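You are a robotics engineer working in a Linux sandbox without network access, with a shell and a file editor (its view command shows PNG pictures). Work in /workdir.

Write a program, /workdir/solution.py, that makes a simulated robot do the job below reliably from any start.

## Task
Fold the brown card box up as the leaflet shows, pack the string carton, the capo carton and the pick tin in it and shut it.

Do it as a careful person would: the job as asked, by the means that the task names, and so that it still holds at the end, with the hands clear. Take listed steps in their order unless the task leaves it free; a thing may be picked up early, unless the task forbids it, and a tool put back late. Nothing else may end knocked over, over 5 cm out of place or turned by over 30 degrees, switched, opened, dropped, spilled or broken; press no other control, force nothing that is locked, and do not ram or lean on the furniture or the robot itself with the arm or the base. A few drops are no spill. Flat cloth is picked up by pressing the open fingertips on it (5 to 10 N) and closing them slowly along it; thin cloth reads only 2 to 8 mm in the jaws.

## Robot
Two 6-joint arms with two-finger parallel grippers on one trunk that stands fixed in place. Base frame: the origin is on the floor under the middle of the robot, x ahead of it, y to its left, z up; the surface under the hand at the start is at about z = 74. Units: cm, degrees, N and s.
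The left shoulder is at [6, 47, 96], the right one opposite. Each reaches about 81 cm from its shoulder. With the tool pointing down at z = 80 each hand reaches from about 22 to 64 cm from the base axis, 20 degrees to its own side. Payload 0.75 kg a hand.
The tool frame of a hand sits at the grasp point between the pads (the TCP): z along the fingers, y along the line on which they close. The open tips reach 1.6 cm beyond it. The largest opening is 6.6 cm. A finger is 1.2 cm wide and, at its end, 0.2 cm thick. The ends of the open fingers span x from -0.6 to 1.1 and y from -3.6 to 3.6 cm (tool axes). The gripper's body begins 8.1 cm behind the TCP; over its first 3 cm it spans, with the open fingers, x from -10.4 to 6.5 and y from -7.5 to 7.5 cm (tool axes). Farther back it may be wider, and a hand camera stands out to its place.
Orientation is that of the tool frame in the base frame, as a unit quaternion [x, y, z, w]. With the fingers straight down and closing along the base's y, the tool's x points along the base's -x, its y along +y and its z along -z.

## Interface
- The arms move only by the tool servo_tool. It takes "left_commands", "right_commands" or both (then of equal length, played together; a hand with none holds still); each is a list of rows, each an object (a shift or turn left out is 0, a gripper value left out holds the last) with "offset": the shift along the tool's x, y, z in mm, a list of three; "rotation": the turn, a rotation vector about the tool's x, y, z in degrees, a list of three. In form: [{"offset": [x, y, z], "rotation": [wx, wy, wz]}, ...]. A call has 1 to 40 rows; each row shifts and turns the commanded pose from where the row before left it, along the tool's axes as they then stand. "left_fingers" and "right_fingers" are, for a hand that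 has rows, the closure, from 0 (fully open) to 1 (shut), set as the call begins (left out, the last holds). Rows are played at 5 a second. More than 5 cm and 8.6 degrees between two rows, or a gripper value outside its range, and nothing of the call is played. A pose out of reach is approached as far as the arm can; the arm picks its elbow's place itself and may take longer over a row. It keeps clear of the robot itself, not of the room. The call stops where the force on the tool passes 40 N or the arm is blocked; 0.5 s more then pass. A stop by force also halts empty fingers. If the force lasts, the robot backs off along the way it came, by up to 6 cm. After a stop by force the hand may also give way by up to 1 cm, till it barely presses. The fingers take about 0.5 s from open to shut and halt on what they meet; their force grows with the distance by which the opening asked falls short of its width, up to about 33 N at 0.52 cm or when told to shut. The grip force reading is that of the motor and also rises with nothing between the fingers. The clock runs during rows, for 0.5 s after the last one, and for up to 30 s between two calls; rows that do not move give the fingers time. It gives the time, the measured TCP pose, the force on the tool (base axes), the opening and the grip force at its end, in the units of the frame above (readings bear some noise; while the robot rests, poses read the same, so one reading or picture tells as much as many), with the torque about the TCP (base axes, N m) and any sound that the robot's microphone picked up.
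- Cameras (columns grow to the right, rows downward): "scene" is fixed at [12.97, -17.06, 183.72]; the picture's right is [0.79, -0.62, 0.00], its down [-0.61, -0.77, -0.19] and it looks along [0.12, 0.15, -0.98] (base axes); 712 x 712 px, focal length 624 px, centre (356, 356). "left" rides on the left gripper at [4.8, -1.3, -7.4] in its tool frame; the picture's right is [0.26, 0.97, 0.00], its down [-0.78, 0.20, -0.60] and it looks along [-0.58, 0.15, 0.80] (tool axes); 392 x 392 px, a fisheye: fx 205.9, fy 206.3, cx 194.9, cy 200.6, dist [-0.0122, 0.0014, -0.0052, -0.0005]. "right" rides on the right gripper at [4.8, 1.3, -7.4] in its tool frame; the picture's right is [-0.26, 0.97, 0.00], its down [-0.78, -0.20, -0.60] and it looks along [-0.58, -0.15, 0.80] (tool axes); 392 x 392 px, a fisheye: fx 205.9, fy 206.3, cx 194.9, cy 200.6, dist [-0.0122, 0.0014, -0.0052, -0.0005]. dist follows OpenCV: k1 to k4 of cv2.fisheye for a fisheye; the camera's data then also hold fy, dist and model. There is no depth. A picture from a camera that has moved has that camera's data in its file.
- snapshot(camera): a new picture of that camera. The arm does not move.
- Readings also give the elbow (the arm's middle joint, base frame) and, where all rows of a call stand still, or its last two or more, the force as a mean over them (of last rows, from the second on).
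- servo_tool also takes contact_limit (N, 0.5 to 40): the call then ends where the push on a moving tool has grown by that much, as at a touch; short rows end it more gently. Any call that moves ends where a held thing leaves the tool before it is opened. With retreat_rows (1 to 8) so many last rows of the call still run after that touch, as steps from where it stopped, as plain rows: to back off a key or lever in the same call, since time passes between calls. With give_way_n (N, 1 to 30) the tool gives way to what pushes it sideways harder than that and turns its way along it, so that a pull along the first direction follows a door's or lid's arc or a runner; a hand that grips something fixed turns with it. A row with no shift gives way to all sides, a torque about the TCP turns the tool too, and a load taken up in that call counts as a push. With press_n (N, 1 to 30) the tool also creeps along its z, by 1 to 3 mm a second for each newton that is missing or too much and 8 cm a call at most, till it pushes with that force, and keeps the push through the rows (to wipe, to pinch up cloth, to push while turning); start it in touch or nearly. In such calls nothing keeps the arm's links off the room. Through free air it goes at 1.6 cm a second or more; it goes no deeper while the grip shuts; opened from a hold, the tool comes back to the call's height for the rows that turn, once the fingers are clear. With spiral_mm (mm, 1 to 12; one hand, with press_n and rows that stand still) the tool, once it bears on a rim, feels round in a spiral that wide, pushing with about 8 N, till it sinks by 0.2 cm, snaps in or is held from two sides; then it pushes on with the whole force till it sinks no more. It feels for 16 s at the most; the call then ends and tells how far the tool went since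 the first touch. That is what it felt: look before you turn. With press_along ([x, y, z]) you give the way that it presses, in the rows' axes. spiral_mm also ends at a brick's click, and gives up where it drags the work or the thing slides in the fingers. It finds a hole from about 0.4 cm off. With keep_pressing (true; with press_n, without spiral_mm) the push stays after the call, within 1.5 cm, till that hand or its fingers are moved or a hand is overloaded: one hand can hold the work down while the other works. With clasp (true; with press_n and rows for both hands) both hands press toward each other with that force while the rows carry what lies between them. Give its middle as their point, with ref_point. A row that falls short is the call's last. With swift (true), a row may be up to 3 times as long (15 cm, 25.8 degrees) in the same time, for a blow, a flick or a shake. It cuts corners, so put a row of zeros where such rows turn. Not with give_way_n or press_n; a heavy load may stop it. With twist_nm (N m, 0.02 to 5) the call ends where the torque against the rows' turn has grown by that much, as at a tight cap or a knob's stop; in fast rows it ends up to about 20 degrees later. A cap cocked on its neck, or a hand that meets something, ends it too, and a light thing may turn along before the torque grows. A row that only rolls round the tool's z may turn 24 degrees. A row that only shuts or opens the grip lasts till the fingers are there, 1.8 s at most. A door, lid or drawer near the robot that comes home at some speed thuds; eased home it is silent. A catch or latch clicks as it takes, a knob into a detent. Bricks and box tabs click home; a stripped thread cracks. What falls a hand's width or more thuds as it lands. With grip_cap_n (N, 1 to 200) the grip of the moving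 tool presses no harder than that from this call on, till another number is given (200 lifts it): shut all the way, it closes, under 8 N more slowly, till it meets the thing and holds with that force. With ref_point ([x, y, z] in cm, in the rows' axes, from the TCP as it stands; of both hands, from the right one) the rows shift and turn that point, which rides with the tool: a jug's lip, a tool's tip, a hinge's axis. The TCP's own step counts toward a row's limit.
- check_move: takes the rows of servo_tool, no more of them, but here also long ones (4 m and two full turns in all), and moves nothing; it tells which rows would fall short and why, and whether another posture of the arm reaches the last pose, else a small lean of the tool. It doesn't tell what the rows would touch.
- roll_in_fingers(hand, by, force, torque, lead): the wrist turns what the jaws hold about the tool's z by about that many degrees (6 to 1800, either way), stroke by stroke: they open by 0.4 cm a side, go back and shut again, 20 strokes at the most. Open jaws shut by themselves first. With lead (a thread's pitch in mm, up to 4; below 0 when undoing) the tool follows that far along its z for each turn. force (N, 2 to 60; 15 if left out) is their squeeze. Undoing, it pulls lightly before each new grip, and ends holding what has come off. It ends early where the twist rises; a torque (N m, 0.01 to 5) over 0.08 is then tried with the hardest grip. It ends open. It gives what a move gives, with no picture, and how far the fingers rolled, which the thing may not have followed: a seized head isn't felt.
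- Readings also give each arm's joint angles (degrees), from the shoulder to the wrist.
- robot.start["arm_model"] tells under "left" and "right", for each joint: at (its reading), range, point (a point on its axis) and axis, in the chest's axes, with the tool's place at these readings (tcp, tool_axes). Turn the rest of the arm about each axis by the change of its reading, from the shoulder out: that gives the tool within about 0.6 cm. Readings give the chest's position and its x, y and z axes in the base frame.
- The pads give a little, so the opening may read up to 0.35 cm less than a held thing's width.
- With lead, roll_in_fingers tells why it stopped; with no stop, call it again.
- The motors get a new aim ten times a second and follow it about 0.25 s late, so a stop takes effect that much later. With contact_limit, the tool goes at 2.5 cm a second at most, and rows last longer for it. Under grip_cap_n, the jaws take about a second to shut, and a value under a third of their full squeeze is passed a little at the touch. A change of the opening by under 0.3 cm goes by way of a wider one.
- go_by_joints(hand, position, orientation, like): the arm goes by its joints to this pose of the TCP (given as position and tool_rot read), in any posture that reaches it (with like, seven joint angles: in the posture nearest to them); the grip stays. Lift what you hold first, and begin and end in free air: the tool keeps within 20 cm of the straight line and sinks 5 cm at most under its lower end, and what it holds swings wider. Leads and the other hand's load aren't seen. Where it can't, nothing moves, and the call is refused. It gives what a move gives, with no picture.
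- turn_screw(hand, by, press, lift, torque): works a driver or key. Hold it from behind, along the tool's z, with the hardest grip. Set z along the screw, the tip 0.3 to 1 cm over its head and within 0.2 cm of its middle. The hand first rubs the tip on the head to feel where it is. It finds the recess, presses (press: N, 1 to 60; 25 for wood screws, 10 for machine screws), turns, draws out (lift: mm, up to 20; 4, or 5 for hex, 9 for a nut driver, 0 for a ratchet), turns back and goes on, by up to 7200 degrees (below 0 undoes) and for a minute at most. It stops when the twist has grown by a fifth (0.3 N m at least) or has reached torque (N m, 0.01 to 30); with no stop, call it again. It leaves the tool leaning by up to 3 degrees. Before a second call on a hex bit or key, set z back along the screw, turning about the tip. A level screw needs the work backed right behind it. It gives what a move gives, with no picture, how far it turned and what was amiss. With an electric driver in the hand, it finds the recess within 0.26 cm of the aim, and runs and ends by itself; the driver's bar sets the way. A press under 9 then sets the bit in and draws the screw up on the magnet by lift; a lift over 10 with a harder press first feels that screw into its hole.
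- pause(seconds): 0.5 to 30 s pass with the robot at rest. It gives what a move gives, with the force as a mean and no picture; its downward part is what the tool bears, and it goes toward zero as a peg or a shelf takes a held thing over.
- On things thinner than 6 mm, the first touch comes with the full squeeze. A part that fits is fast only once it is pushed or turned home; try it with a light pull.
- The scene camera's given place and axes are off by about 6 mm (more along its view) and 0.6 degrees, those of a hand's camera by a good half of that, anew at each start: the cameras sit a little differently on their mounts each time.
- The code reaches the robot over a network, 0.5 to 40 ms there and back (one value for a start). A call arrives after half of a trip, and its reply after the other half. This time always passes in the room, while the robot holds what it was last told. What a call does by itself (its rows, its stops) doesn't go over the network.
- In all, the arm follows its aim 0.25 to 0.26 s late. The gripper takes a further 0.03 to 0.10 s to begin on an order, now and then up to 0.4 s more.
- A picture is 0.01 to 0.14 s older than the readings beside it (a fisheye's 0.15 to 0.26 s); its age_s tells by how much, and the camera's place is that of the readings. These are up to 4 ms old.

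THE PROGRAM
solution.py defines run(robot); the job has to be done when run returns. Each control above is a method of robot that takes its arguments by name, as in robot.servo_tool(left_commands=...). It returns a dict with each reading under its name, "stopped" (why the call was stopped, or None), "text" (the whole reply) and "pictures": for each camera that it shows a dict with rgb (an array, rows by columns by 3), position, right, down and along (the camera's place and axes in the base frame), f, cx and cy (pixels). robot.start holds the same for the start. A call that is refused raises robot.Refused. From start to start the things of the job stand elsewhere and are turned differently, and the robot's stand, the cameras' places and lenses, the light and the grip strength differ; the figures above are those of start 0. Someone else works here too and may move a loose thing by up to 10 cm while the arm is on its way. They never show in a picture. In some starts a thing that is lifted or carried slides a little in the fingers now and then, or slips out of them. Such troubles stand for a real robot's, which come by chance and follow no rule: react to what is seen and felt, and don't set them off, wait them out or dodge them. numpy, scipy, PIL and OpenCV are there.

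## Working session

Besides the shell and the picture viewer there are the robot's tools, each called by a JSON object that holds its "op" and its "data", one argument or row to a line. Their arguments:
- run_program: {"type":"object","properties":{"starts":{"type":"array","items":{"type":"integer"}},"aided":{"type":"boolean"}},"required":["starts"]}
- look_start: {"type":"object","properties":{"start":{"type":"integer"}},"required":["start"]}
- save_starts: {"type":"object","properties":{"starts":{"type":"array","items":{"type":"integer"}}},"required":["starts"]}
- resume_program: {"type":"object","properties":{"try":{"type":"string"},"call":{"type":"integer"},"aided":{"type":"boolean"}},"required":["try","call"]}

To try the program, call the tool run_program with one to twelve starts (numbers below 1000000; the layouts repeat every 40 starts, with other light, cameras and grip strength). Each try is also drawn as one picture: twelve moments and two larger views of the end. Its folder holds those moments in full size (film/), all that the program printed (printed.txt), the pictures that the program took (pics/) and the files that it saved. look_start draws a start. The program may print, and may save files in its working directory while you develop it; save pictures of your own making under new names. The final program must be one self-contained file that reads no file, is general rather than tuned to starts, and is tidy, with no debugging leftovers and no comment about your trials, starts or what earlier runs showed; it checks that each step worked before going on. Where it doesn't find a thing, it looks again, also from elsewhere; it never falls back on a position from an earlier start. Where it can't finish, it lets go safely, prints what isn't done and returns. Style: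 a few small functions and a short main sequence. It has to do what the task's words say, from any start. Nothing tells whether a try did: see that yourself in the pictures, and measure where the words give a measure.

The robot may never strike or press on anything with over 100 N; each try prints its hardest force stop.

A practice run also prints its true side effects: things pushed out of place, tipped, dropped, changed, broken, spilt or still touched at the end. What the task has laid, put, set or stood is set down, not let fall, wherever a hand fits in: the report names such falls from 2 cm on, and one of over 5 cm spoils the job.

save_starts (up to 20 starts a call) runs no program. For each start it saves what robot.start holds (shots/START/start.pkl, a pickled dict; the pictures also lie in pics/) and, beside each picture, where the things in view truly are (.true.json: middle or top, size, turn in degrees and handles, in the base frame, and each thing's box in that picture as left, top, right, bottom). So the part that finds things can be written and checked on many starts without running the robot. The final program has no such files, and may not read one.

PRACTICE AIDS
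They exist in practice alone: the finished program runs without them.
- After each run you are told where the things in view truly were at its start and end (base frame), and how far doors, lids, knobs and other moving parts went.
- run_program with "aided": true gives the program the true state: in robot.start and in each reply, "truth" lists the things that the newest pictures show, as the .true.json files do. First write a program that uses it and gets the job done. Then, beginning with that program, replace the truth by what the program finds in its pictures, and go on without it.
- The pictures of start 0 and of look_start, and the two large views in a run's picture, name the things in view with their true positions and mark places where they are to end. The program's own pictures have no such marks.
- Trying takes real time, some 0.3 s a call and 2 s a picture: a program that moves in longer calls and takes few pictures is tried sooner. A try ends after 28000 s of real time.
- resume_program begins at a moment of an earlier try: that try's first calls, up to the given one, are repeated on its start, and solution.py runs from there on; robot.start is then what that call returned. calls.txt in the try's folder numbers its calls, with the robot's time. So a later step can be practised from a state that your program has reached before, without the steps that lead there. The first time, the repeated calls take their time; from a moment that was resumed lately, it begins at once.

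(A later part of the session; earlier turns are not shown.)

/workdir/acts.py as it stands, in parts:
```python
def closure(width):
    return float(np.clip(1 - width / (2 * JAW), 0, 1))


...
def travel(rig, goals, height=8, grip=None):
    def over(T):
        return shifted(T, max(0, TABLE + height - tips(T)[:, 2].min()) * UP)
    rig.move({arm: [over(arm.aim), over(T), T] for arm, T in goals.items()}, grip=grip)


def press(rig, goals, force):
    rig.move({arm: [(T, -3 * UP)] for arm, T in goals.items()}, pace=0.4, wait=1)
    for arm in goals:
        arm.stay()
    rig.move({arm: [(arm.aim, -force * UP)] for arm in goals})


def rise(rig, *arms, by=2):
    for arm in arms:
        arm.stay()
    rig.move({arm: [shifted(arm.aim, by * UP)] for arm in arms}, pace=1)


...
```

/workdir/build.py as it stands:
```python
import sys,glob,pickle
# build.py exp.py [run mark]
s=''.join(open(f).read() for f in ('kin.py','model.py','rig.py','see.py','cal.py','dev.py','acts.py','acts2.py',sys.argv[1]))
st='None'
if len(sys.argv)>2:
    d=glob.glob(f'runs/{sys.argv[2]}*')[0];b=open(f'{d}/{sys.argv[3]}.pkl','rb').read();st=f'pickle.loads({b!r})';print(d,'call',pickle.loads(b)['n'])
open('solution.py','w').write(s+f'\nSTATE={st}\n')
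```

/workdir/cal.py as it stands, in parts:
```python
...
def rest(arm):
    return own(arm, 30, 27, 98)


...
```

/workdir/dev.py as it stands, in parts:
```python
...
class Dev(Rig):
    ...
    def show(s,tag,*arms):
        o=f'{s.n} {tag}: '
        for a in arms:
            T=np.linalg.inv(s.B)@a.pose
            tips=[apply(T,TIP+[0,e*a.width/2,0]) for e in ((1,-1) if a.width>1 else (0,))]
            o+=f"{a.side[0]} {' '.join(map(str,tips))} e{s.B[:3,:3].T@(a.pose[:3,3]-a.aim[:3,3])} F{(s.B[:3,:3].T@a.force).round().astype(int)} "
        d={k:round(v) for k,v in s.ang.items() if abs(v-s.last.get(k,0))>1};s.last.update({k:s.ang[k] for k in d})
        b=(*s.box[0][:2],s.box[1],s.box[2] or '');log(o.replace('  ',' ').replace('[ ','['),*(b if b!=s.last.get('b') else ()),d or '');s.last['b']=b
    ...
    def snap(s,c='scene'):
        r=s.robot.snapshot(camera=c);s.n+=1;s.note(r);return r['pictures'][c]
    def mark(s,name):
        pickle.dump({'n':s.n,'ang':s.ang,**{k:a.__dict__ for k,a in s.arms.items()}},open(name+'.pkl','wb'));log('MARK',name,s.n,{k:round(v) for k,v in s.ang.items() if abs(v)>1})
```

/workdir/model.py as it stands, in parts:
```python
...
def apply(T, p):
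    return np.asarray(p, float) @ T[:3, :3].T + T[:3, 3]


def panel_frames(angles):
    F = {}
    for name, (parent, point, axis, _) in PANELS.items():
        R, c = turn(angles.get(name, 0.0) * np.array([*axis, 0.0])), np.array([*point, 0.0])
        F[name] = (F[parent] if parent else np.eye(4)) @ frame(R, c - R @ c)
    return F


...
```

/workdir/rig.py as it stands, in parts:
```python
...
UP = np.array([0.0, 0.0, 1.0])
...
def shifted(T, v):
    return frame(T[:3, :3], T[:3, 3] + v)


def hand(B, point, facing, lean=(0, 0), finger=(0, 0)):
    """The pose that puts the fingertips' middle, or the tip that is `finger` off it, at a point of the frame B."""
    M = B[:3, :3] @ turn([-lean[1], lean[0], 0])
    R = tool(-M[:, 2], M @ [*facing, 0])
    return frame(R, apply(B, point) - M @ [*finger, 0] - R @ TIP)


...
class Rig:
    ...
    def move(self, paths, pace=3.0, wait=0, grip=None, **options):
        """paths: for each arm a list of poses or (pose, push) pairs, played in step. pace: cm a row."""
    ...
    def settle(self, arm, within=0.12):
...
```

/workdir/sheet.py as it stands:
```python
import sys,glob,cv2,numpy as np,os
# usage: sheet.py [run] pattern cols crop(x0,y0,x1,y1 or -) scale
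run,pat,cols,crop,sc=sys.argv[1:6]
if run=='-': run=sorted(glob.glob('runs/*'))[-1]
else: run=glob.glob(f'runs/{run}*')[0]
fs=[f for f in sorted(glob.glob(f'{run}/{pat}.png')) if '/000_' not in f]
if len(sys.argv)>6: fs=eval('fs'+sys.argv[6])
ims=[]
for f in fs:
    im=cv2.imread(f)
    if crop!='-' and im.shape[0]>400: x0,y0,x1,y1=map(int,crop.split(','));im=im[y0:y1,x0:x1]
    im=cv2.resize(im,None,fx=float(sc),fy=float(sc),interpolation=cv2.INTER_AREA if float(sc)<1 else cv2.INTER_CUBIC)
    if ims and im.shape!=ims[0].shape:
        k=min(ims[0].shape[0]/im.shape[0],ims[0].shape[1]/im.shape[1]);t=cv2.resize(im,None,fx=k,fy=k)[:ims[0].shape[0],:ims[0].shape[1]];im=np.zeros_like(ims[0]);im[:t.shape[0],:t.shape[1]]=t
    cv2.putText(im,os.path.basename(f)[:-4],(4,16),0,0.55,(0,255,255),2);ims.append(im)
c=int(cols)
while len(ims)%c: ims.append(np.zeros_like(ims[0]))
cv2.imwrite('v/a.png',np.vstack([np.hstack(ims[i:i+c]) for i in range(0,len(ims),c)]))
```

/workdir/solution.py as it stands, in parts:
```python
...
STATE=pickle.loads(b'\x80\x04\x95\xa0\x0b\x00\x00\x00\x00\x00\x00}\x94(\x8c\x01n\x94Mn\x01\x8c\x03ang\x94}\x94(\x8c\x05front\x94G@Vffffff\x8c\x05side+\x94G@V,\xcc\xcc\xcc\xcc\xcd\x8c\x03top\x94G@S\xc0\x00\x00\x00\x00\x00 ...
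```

View /workdir/v/a.png

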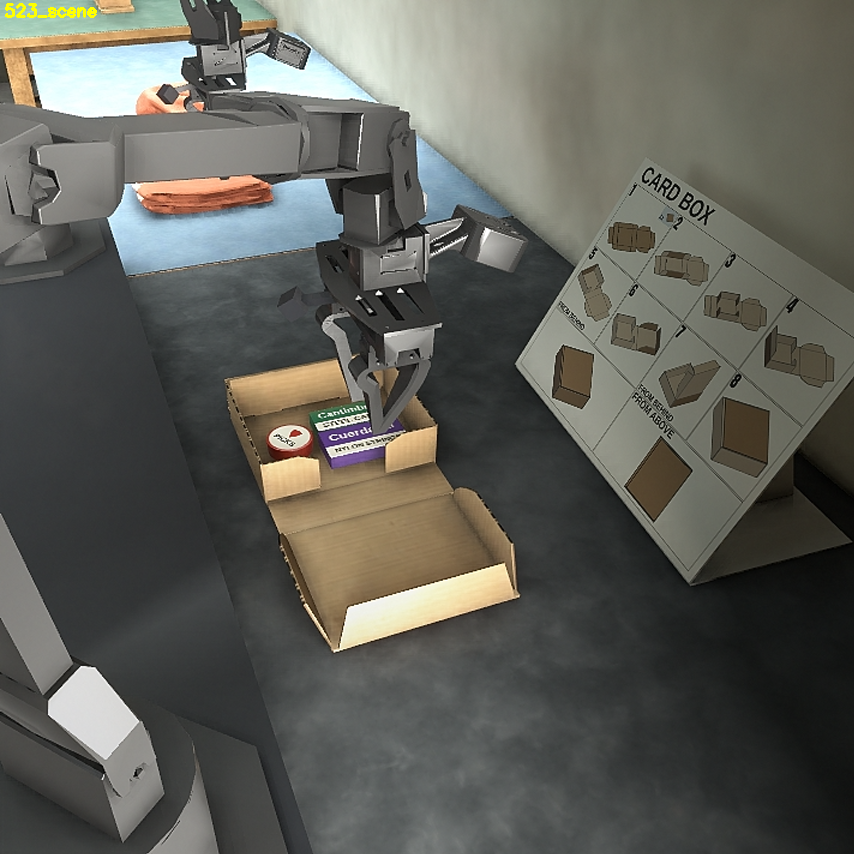

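```bash
cd /workdir
cat >> acts2.py <<'E'

def shut_lid(g,L,R):
    B=g.B
    T=hand(B,(0,-8.45,5.5),(0,-1),(0,-35));travel(g,{L:shifted(T,UP)},grip={L:1});g.settle(L);press(g,{L:T},8);g.snap();g.show('hold',L)
    B=g.B
    def lid(back,l): return B@panel_frames({'back':back,'lid':l})['lid']
    def wing(back,l,up=0): return hand(lid(back,l),(-9.2,24,2.2+up),(0,1),(0,35))
    travel(g,{R:wing(0,0,4)},grip={R:closure(4)});g.settle(R);g.move({R:[wing(0,0)]},pace=1.5);g.move({R:[R.aim]},grip={R:1},grip_cap_n=15,wait=5);g.show('wing',R)
    for a in (20,40,60): g.move({R:[wing(b,b/6) for b in (a-15,a-10,a-5,a)]},pace=1.5);g.snap();g.show(f'lift {a}',R)
    g.move({R:[R.aim]},wait=15)
    g.move({R:[wing(b,b/6) for b in (50,40,30,22)]},pace=2)
    g.move({R:[R.aim]},grip={R:closure(2.5)},wait=2);g.move({R:[wing(22,4,6)]});g.snap();g.show('let go',R)
    g.move({R:[hand(B,(0,36,18),(1,0),(0,30)),hand(B,(0,34,1.2),(1,0),(0,50))]},grip={R:1});g.snap();g.show('behind',R);g.mark('behind')
    push_lid(g,L,R)
def push_lid(g,L,R):
    B=g.B
    def at(back,l,d,f=0): return hand(B,apply(panel_frames({'back':back,'lid':l})['lid'],(0,13.96+d,-0.3)),(1,0),(0,50)),-f*UP
    for w in ((3,1,14.5),(20,10,14.5),(35,22,14),(50,35,11),(62,48,8),(75,58,6),(85,68,6),(88,76,6),(89,82,6),(90,87,6),(90,91,6,3)):
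        g.move({R:[at(*w)]},pace=1);g.snap();g.show(f'push {w}',R)
    g.move({R:[(R.aim,R.push)]},wait=40);g.snap();g.show('held',R)
    rise(g,R,by=6);g.snap();g.show('free',R);rise(g,L,by=3);g.move({L:[rest(L)],R:[rest(R)]},wait=30);g.snap();g.show('end')
E
cat > e26.py <<'E'
def run(robot):
    g=Dev(robot,STATE);L,R=g.L,g.R;g.snap();g.show('start',L,R)
    shut_lid(g,L,R)
E
python3 build.py e26.py 042 packed
```

```text
runs/042_start32 call 465
```

{"op": "resume_program", "data": {
  "try": "042_start32",
  "call": 465,
  "aided": true
}}

```text
start 32: the program ran to its end; ended at 926 s after 55 calls; force stops 2, the hardest at 41 N; side effects: none; picture: runs/043_start32/film.png
truly, at the start (base frame, cm): brown card box middle [35.5, 6.3, 74.1], turned 168.0 degrees; string carton middle [36.6, -40.9, 74.8], turned -72.0 degrees; brown card box inside top [35.5, 6.1, 74.3], turned 168.0 degrees; capo carton middle [50.9, -27.3, 74.8], turned -43.0 degrees; pick tin middle [30.6, 34.7, 74.8], turned -61.0 degrees; brown card box front wall middle [37.8, 17.4, 74.1], turned to -0.0 degrees (shut 90.0, open 0.0); brown card box right side middle [23.5, 8.8, 74.1], turned to 0.0 degrees (shut 90.0, open 0.0); brown card box wall top middle [38.4, 20.3, 74.1], turned to -0.0 degrees (shut 90.0, open 0.0); brown card box right front ear middle [25.8, 19.8, 74.1], turned to -0.0 degrees (shut 90.0, open 0.0); brown card box back wall middle [33.2, -4.8, 74.1], turned to -0.0 degrees (shut 90.0, open 0.0); brown card box left side middle [47.6, 3.8, 74.1], turned to 0.0 degrees (shut 90.0, open 0.0); brown card box inner wall middle [39.0, 23.2, 74.1], turned to -0.0 degrees (shut 90.0, open 0.0); brown card box lid middle [31.0, -15.4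, 74.1], turned to 0.0 degrees (shut 90.0, open 0.0); brown card box left front ear middle [49.8, 14.8, 74.1], turned to -0.0 degrees (shut 90.0, open 0.0); brown card box right lid wing middle [19.9, -13.5, 74.1], turned to 0.0 degrees (shut 90.0, open 0.0); brown card box right back ear middle [21.2, -2.3, 74.1], turned to 0.0 degrees (shut 90.0, open 0.0)
truly, at the end (base frame, cm): brown card box middle [37.0, 3.3, 74.1], turned -176.0 degrees; string carton middle [40.4, 0.7, 75.1], turned 5.0 degrees; brown card box inside top [37.0, 3.1, 74.3], turned -176.0 degrees; capo carton middle [39.7, 5.3, 75.1], turned 4.0 degrees; pick tin middle [32.2, 2.7, 75.1], turned -57.0 degrees; brown card box lid flap middle [38.2, -13.5, 93.5], turned to 96.5 degrees (shut 90.0, open 0.0); brown card box right lid wing middle [27.7, -11.7, 86.4], turned to 56.8 degrees (shut 90.0, open 0.0); brown card box lid middle [38.2, -12.3, 85.4], turned to 21.6 degrees (shut 90.0, open 0.0); brown card box left lid wing middle [47.3, -9.9, 86.5], turned to 87.9 degrees (shut 90.0, open 0.0); brown card box wall top middle [36.3, 11.6, 79.5], turned to 76.4 degrees (shut 90.0, open 0.0); brown card box front wall middle [36.3, 12.0, 76.8], turned to 89.6 degrees (shut 90.0, open 0.0); brown card box right front ear middle [29.6, 11.1, 76.9], turned to 89.7 degrees (shut 90.0, open 0.0); brown card box inner wall middle [36.4, 11.3, 77.0], turned to 102.6 degrees (shut 90.0, open 0.0); brown card box right back ear middle [30.8, -5.5, 76.9], turned to 90.2 degrees (shut 90.0, open 0.0); brown card box back wall middle [37.8, -7.2, 76.0], turned to 44.8 degrees (shut 90.0, open 0.0); brown card box left back ear middle [44.4, -4.5, 76.9], turned to 90.0 degrees (shut 90.0, open 0.0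)
truly, parts that move: brown card box front wall turns from 90 (shut) to 0 (open) degrees: -0 at the start, -0 to 90.6 on the way, 89.6 at the end; brown card box right side turns from 90 (shut) to 0 (open) degrees: 0 at the start, 0 to 88.7 on the way, 88.6 at the end; brown card box wall top turns from 90 (shut) to 0 (open) degrees: -0 at the start, -0 to 79 on the way, 76.4 at the end; brown card box right front ear turns from 90 (shut) to 0 (open) degrees: -0 at the start, -0 to 90.9 on the way, 89.7 at the end; brown card box back wall turns from 90 (shut) to 0 (open) degrees: -0 at the start, -0.1 to 91.5 on the way, 44.8 at the end; brown card box left side turns from 90 (shut) to 0 (open) degrees: 0 at the start, 0 to 88.7 on the way, 88.7 at the end; brown card box inner wall turns from 90 (shut) to 0 (open) degrees: -0 at the start, -0 to 102.6 on the way, 102.6 at the end; brown card box lid turns from 90 (shut) to 0 (open) degrees: 0 at the start, -0.9 to 42.9 on the way, 21.6 at the end
```

```bash
cd /workdir && ./L; python3 sheet.py - 'pics/*scene' 4 130,200,500,570 1 '[4::2]'
```

```text
466 start: l [5.04 -27.68 24.05] [5.04 -21.93 24.08] e[0.05 0.08 0.21] F[2 -2 0] r [5.09 26.7 23.52] [5.08 31.33 23.56] e[0.07 -0.1 -0.32] F[0 -2 -3]  35.0 2.1 -180.0  {'front': 90, 'side+': 89, 'top': 77, 'fear+': 90, '
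470 hold: l [0.15 -8.55 5.54] e[0.  -0.  -0.01] F[6 -7 18]  35.0 2.0 180.0  
476 wing: r [-9.21 23.85 2.12] e[-0.01 -0.05 -0.08] F[5 2 4]  35.0 1.9 180.0  {'wing-': 90}
478 lift 20: r [-9.43 22.05 7.44] e[-0.11 0.22 -0.37] F[7 5 -1]  {'back': 16, 'lid': 7, 'wing-': 89}
480 lift 40: r [-9.26 18.12 12.2 ] e[-0.17 0.21 -0.02] F[7 8 -1]  35.1 1.9 -180.0 1 {'back': 37, 'lid': 9}
482 lift 60: r [-9.3 14.07 14.31] e[0.6  2.04 -0.47] F[1 6 1]  34.7 1.7 178.0  {'back': 51, 'lid': 13, 'wing-': 92}
487 let go: r [-7.68 18.44 13.8 ] [-10.2  18.47 13.78] e[-0.16 -0.34 0.03] F[-2 0 -4]  35.2 1.7 -179.0  {'back': 18, 'lid': -1, 'wing-': 88}
489 behind: r [0.62 33.61 1.09] e[0.03 -0.09 -0.1 ] F[4 -1 3]  
MARK behind 489 {'front': 90, 'side+': 89, 'top': 77, 'fear+': 90, 'back': 18, 'side-': 89, 'inner': 102, 'fear-': 90, 'wing+': 68, 'bear+': 90, 'flap': 96, 'wing-': 88, 'bear-': 88}
491 push (3, 1, 14.5): r [-0.06 28.33 0.87] e[-0.05 -0.11 -0.11] F[4 1 3]  
493 push (20, 10, 14.5): r [0.03 26.19 8.83] e[0.03 -0.16 0.02] F[1 1 -4]  {'back': 30, 'lid': 1}
495 push (35, 22, 14): r [-0.21 20.87 14.45] e[-0.21 -0.01 -0.17] F[0 1 -6]  {'back': 47, 'lid': 6}
497 push (50, 35, 11): r [-0.25 13.45 14.94] e[-0.24 0.13 -0.06] F[4 5 2]  {'back': 66, 'lid': 9}
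499 push (62, 48, 8): r [-0.37 8.66 12.37] e[-0.36 -0.03 0.06] F[4 5 3]  {'back': 85, 'bear-': 89}
501 push (75, 58, 6): r [-0.54 6.15 10.06] e[-0.51 0.02 0.33] F[3 5 6]  {'back': 90, 'lid': 27}
503 push (85, 68, 6): r [-0.53 5.03 9.29] e[-1.24 0.69 1. ] F[8 18 16]  35.8 2.2 -178.0  {'fear+': 91, 'lid': 41, 'wing+': 67, 'bear+': 95, 'bear-': 95}
505 push (88, 76, 6): r [-0.64 4.86 9.26] e[-1.78 1.03 1.98] F[14 27 26]  36.2 2.5 -176.0  {'wing+': 64, 'bear+': 113, 'bear-': 113}
  ! 506 stopped in row 1 (right hand): the force on the tool passed its limit at 40 N (the readings are from after the stop); the commanded pose is now the measured one
507 push (89, 82, 6): r [-0.6  4.97 9.33] e[0. 0. 0.] F[0 1 2]  36.5 2.7 -176.0  {'wing+': 62}
509 push (90, 87, 6): r [-0.6  4.82 9.21] e[-2.64 0.89 3.23] F[13 24 29]  37.0 3.2 -175.0  {'lid': 42, 'wing+': 59, 'bear+': 118, 'bear-': 118}
  ! 510 stopped in row 1 (right hand): the force on the tool passed its limit at 41 N (the readings are from after the stop); the commanded pose is now the measured one
511 push (90, 91, 6, 3): r [-0.64 4.91 9.23] e[0. 0. 0.] F[3 3 2]  37.0 3.3 -175.0  {'wing+': 57, 'bear+': 115, 'bear-': 115}
514 held: r [-0.55 4.91 9.26] e[0.  0.  0.04] F[2 2 2]  37.1 3.3 -175.0  {'lid': 43, 'bear+': 101, 'bear-': 101}
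516 free: r [-0.7  4.95 14.99] e[-0.15 0.04 -0.27] F[-1 -1 -5]  {'back': 83, 'lid': 31}
520 end:  37.0 3.3 -176.0  {'back': 45, 'lid': 22, 'bear+': 90, 'bear-': 90}
```

View /workdir/v/a.png

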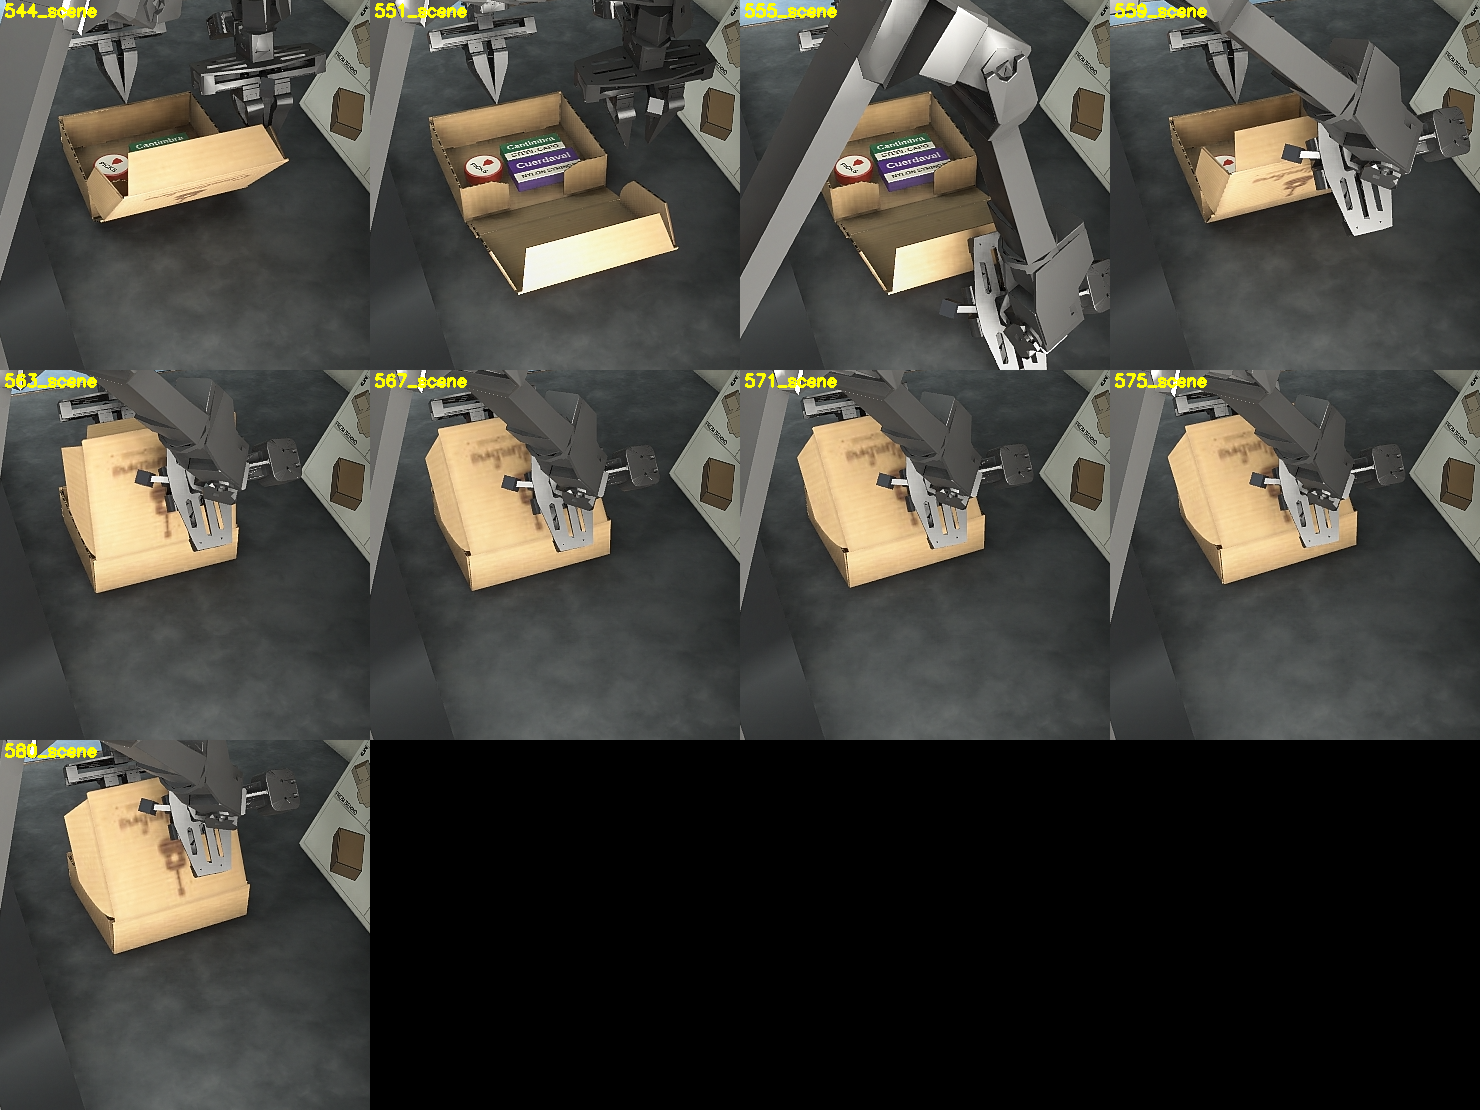

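```bash
cd /workdir && ls && wc -l *.py && cat kin.py model.py rig.py
```

```text
L
acts.py
acts2.py
build.py
cal.py
cal21.pkl
dev.py
e10.py
e11.py
e12.py
e13.py
e14.py
e15.py
e16.py
e17.py
e18.py
e19.py
e20.py
e21.py
e22.py
e23.py
e24.py
e25.py
e26.py
e9.py
kin.py
model.py
old
pics
rig.py
runs
see.py
sheet.py
shots
solution.py
start0
t4.py
t5.py
t6.py
t7.py
v
vt.py
   93 acts.py
   83 acts2.py
    7 build.py
   77 cal.py
   44 dev.py
   20 e10.py
   23 e11.py
   30 e12.py
    7 e13.py
    7 e14.py
   18 e15.py
   16 e16.py
   13 e17.py
    4 e18.py
   13 e19.py
   15 e20.py
    7 e21.py
   12 e22.py
    6 e23.py
   14 e24.py
   17 e25.py
    3 e26.py
   10 e9.py
  110 kin.py
   62 model.py
  131 rig.py
   87 see.py
   18 sheet.py
  692 solution.py
   52 t4.py
   32 t5.py
   16 t6.py
   18 t7.py
   22 vt.py
 1779 total
import numpy as np
from scipy.optimize import least_squares
from scipy.spatial.transform import Rotation as Rot

SIGN = {"left": 1.0, "right": -1.0}


def rx(a):
    c, s = np.cos(np.radians(a)), np.sin(np.radians(a))
    return np.array([[1, 0, 0], [0, c, -s], [0, s, c]])


def ry(a):
    c, s = np.cos(np.radians(a)), np.sin(np.radians(a))
    return np.array([[c, 0, s], [0, 1, 0], [-s, 0, c]])


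def rz(a):
    c, s = np.cos(np.radians(a)), np.sin(np.radians(a))
    return np.array([[c, -s, 0], [s, c, 0], [0, 0, 1]])


def frame(R=np.eye(3), p=(0, 0, 0)):
    T = np.eye(4)
    T[:3, :3], T[:3, 3] = R, p
    return T


def unit(v):
    v = np.asarray(v, float)
    return v / np.linalg.norm(v)


def rotvec(R):
    return Rot.from_matrix(R).as_rotvec(degrees=True)


def turn(v):
    return Rot.from_rotvec(v, degrees=True).as_matrix()


def nudge(v):
    return frame(turn(v[:3]), v[3:])


def forward(side, q):
    s = SIGN[side]
    base = rz(-s * q[0])
    R = base @ ry(q[1] + q[2]) @ rz(-s * q[3]) @ ry(q[4]) @ rz(-s * q[5])
    wrist = base @ (ry(q[1]) @ [6, 0, 30] + ry(q[1] + q[2]) @ [0, 0, 30])
    return frame(R, np.array([6, 47 * s, 96]) + wrist + 20 * R[:, 2])


def inverse(side, T):
    s = SIGN[side]
    w = T[:3, 3] - 20 * T[:3, 2] - [6, 47 * s, 96]
    az = np.degrees(np.arctan2(w[1], w[0]))
    d, upper = np.linalg.norm(w), np.hypot(6, 30)
    a = np.degrees(np.arccos(np.clip((upper ** 2 + d * d - 900) / (2 * upper * d), -1, 1)))
    b = np.degrees(np.arccos(np.clip((900 + d * d - upper ** 2) / (60 * d), -1, 1)))
    lean = np.degrees(np.arctan2(np.hypot(w[0], w[1]), w[2]))
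    q2 = lean - a - np.degrees(np.arctan2(6, 30))
    M = (rz(az) @ ry(lean + b)).T @ T[:3, :3]
    return np.array([-s * az, q2, lean + b - q2, -s * np.degrees(np.arctan2(M[1, 2], M[0, 2])),
                     np.degrees(np.arccos(np.clip(M[2, 2], -1, 1))), -s * np.degrees(np.arctan2(M[2, 1], -M[2, 0]))])


def jacobian(side, q):
    T = forward(side, q)
    J = np.zeros((6, 6))
    for j in range(6):
        U = forward(side, q + 0.01 * np.eye(6)[j])
        J[:3, j] = (U[:3, 3] - T[:3, 3]) / 0.01
        J[3:, j] = rotvec(U[:3, :3] @ T[:3, :3].T) / 0.01
    return J


def read_pose(r, side):
    return frame(Rot.from_quat(r[side + "_tool_rot"]).as_matrix(), r[side + "_position"])


def read_joints(r, side):
    return np.delete(r[side + "_joint angles"], 2)


def tool(z, x):
    z = unit(z)
    y = unit(np.cross(z, x))
    return np.column_stack([np.cross(y, z), y, z])


def lean_and_yaw(side, T):
    """The tool's attitude as a tilt from upright and a turn about the vertical, within the wrist's range."""
    axis = np.cross([0, 0, -1], T[:3, 2])
    tilt = axis / (np.linalg.norm(axis) + 1e-12) * np.degrees(np.arccos(np.clip(-T[2, 2], -1, 1)))
    x = turn(-tilt) @ T[:3, 0]
    return np.array([*tilt[:2], SIGN[side] * ((SIGN[side] * np.degrees(np.arctan2(x[1], x[0])) + 35) % 360 - 35)])


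def between(side, A, B, u):
    a = (1 - u) * lean_and_yaw(side, A) + u * lean_and_yaw(side, B)
    return frame(turn([*a[:2], 0]) @ rz(a[2]) @ rx(180), (1 - u) * A[:3, 3] + u * B[:3, 3])


def gap(A, B):
    return np.linalg.norm(A[:3, 3] - B[:3, 3]), np.linalg.norm(rotvec(A[:3, :3].T @ B[:3, :3]))


def row(A, B):
    return {"offset": list(10 * A[:3, :3].T @ (B[:3, 3] - A[:3, 3])), "rotation": list(rotvec(A[:3, :3].T @ B[:3, :3]))}
import cv2

CARD = 0.28


def mirrored(points):
    return [(x, y) for x, y in points] + [(-x, y) for x, y in points[::-1]]


def blank_panels():
    """name: (parent, point on the hinge, hinge axis, outline), in the flat blank's frame."""
    P = {"base": (None, (0, 0), (1, 0), mirrored([(9.65, -8.65), (9.65, 8.65)])),
         "front": ("base", (0, -8.65), (-1, 0), mirrored([(9.78, -13.97), (9.78, -8.65)])),
         "top": ("front", (0, -13.97), (-1, 0), mirrored([(9.38, -14.62), (9.38, -13.97)])),
         "inner": ("top", (0, -14.62), (-1, 0), mirrored([(9.1, -19.87), (9.38, -14.62)])),
         "back": ("base", (0, 8.65), (1, 0), mirrored([(9.78, 8.65), (9.78, 13.96)])),
         "lid": ("back", (0, 13.96), (1, 0), mirrored([(9.2, 13.96), (9.2, 30.26)])),
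         "flap": ("lid", (0, 30.26), (1, 0), mirrored([(8.8, 30.26), (7.6, 34.75)]))}
    for s, tag in ((1, "+"), (-1, "-")):
        P["side" + tag] = ("base", (9.65 * s, 0), (0, -s), [(9.65 * s, -8.31), (15 * s, -8.31), (15 * s, 8.31), (9.65 * s, 8.31)])
        for e, end in ((-1, "fear"), (1, "bear")):
            ear = [(10.02, 8.31), (14.82, 8.31), (14.82, 12.35), (13.85, 14.3), (10.02, 14.3)]
            P[end + tag] = ("side" + tag, (0, 8.31 * e), (e, 0), [(x * s, y * e) for x, y in ear])
        wing = [(9.2, 14.6), (10.8, 15.3), (12.05, 16.55), (13.05, 18.1), (13.78, 19.7), (13.78, 27.8), (9.2, 29.65)]
        P["wing" + tag] = ("lid", (9.2 * s, 0), (0, -s), [(x * s, y) for x, y in wing])
    return P


PANELS = blank_panels()


def apply(T, p):
    return np.asarray(p, float) @ T[:3, :3].T + T[:3, 3]


def panel_frames(angles):
    F = {}
    for name, (parent, point, axis, _) in PANELS.items():
        R, c = turn(angles.get(name, 0.0) * np.array([*axis, 0.0])), np.array([*point, 0.0])
        F[name] = (F[parent] if parent else np.eye(4)) @ frame(R, c - R @ c)
    return F


def camera_pose(cam):
    R = np.column_stack([cam["right"], cam["down"], cam["along"]])
    return frame(Rot.from_matrix(R).as_matrix(), cam["position"])


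def pixels(cam, p):
    x, y, z = np.moveaxis(p, -1, 0)
    if cam.get("model") == "fisheye":
        r = np.hypot(x, y) + 1e-9
        t, k = np.minimum(np.arctan2(r, z), 1.4), cam["dist"]
        g = t * (1 + k[0] * t ** 2 + k[1] * t ** 4 + k[2] * t ** 6 + k[3] * t ** 8) / r
        return np.stack([cam["cx"] + cam["f"] * g * x, cam["cy"] + cam["fy"] * g * y], -1)
    z = np.maximum(z, 1.0)
    return np.stack([cam["cx"] + cam["f"] * x / z, cam["cy"] + cam["f"] * y / z], -1)


def sample(image, uv):
    uv = np.asarray(uv, np.float32)
    return cv2.remap(image, uv[..., 0], uv[..., 1], cv2.INTER_LINEAR)


TABLE = 74.0
TIP = np.array([0.5, 0.0, 1.6])
JAW = 3.3
UP = np.array([0.0, 0.0, 1.0])
SAG = np.array([0, 0.13, 0.27, 0, 0, 0])
DRAG = np.array([0.22, 0.18, 0.3, 0.15, 0.17, 0.25])
DRAG_PER_LOAD = np.array([0, 0.075, 0.045, 0, 0, 0])
GIVE = np.array([0.75, 0.26, 0.22, 1.0, 0.42, 1.3])


def cs(a):
    return np.cos(np.radians(a)), np.sin(np.radians(a))


def shifted(T, v):
    return frame(T[:3, :3], T[:3, 3] + v)


def hand(B, point, facing, lean=(0, 0), finger=(0, 0)):
    """The pose that puts the fingertips' middle, or the tip that is `finger` off it, at a point of the frame B."""
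    M = B[:3, :3] @ turn([-lean[1], lean[0], 0])
    R = tool(-M[:, 2], M @ [*facing, 0])
    return frame(R, apply(B, point) - M @ [*finger, 0] - R @ TIP)


def load(side, q):
    upper, fore = (ry(q[1]) @ [6, 0, 30])[0], 30 * np.sin(np.radians(q[1] + q[2]))
    outer = 6.4 * (rz(SIGN[side] * q[0]) @ forward(side, q)[:3, 2])[0] + 1.15 * fore
    return np.array([0, outer + 2 * upper, outer, 0, 0, 0]) / 10


class Arm:
    """Turns true poses and wanted pushes into rows, allowing for the joints' offsets, sag, friction and give."""

    def __init__(self, side, reading):
        self.side, self.offset, self.shift = side, np.zeros(6), np.zeros(3)
        self.mount = self.drawn_mount = np.linalg.inv(read_pose(reading, side)) @ camera_pose(reading["pictures"][side])
        self.read(reading)
        self.restart()

    def read(self, reading):
        self.joints = inverse(self.side, read_pose(reading, self.side))
        self.force = np.array(reading[self.side + "_wrist_force"])
        self.width = reading[self.side + "_gripper_width"]

    @property
    def pose(self):
        return self.true_pose(self.joints)

    def true_pose(self, q):
        return shifted(forward(self.side, q + self.offset), self.shift)

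    def joints_for(self, T):
        return inverse(self.side, shifted(T, -self.shift)) - self.offset

    def restart(self):
        self.way, self.trim, self.push = np.zeros(6), np.zeros(6), np.zeros(3)
        self.command = forward(self.side, self.joints - SAG * load(self.side, self.joints))
        self.stay()

    def stay(self):
        self.aim, self.goal = self.pose, self.joints

    def step(self, aim, push):
        q = self.joints_for(aim)
        self.way = np.clip(self.way + (q - self.goal) / 0.1, -1, 1)
        weight, J = load(self.side, q), jacobian(self.side, q)
        torque = 0.573 * J[:3].T @ push + J[3:].T @ np.cross(aim[:3, :3] @ TIP, push) / 100
        lead = (DRAG + DRAG_PER_LOAD * np.abs(weight)) * self.way - SAG * weight + GIVE * torque + self.trim
        before, self.command = self.command, forward(self.side, q + lead)
        self.aim, self.goal, self.push = aim, q, push
        return row(before, self.command)


class Rig:
    def __init__(self, robot):
        self.robot, self.reading = robot, robot.start
        self.arms = {side: Arm(side, robot.start) for side in SIGN}

    def snapshot(self, camera):
        return self.robot.snapshot(camera=camera)["pictures"][camera]

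    def take(self, reading):
        self.reading = reading
        for arm in self.arms.values():
            arm.read(reading)

    def play(self, rows, **options):
        for i in range(0, len(next(iter(rows.values()))), 40):
            self.take(self.robot.servo_tool(**{arm.side + "_commands": r[i:i + 40] for arm, r in rows.items()}, **options))
            if self.reading["stopped"] or "out of reach" in self.reading["text"]:
                for arm in rows:
                    arm.restart()
                return False
        return True

    def move(self, paths, pace=3.0, wait=0, grip=None, **options):
        """paths: for each arm a list of poses or (pose, push) pairs, played in step. pace: cm a row."""
        paths = {arm: [w if isinstance(w, tuple) else (w, np.zeros(3)) for w in path] for arm, path in paths.items()}
        rows = {arm: [] for arm in paths}
        for i in range(max(map(len, paths.values()))):
            legs = {arm: (arm.aim, arm.push, *path[min(i, len(path) - 1)]) for arm, path in paths.items()}
            n = max(int(1 + max(gap(A, B)[0] / pace, np.linalg.norm(G - F) / 4,
                                np.linalg.norm(lean_and_yaw(arm.side, A) - lean_and_yaw(arm.side, B)) / min(6.5, 5 * pace)))
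                    for arm, (A, F, B, G) in legs.items())
            for arm, (A, F, B, G) in legs.items():
                rows[arm] += [arm.step(between(arm.side, A, B, j / n), F + (G - F) * j / n) for j in range(1, n + 1)]
        for arm in rows:
            rows[arm] += [{}] * wait
        options.update({arm.side + "_fingers": closure for arm, closure in (grip or {}).items()})
        return self.play(rows, **options)

    def swing(self, arm, aim):
        """Go by the joints; the robot's commanded pose is then known exactly."""
        q = arm.joints_for(aim)
        command = forward(arm.side, q - SAG * load(arm.side, q))
        self.take(self.robot.go_by_joints(hand=arm.side, position=list(command[:3, 3]),
                                          orientation=list(Rot.from_matrix(command[:3, :3]).as_quat())))
        arm.restart()
        arm.command, arm.aim, arm.goal = command, aim, q

    def settle(self, arm, within=0.12):
        for _ in range(3):
            far, turned = gap(arm.pose, arm.aim)
            if far < within and turned < 5 * within:
                break
            arm.trim += np.clip(0.8 * (arm.goal - arm.joints), -1, 1)
            arm.goal = arm.joints
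            self.play({arm: [arm.step(arm.aim, arm.push), {}]})
```

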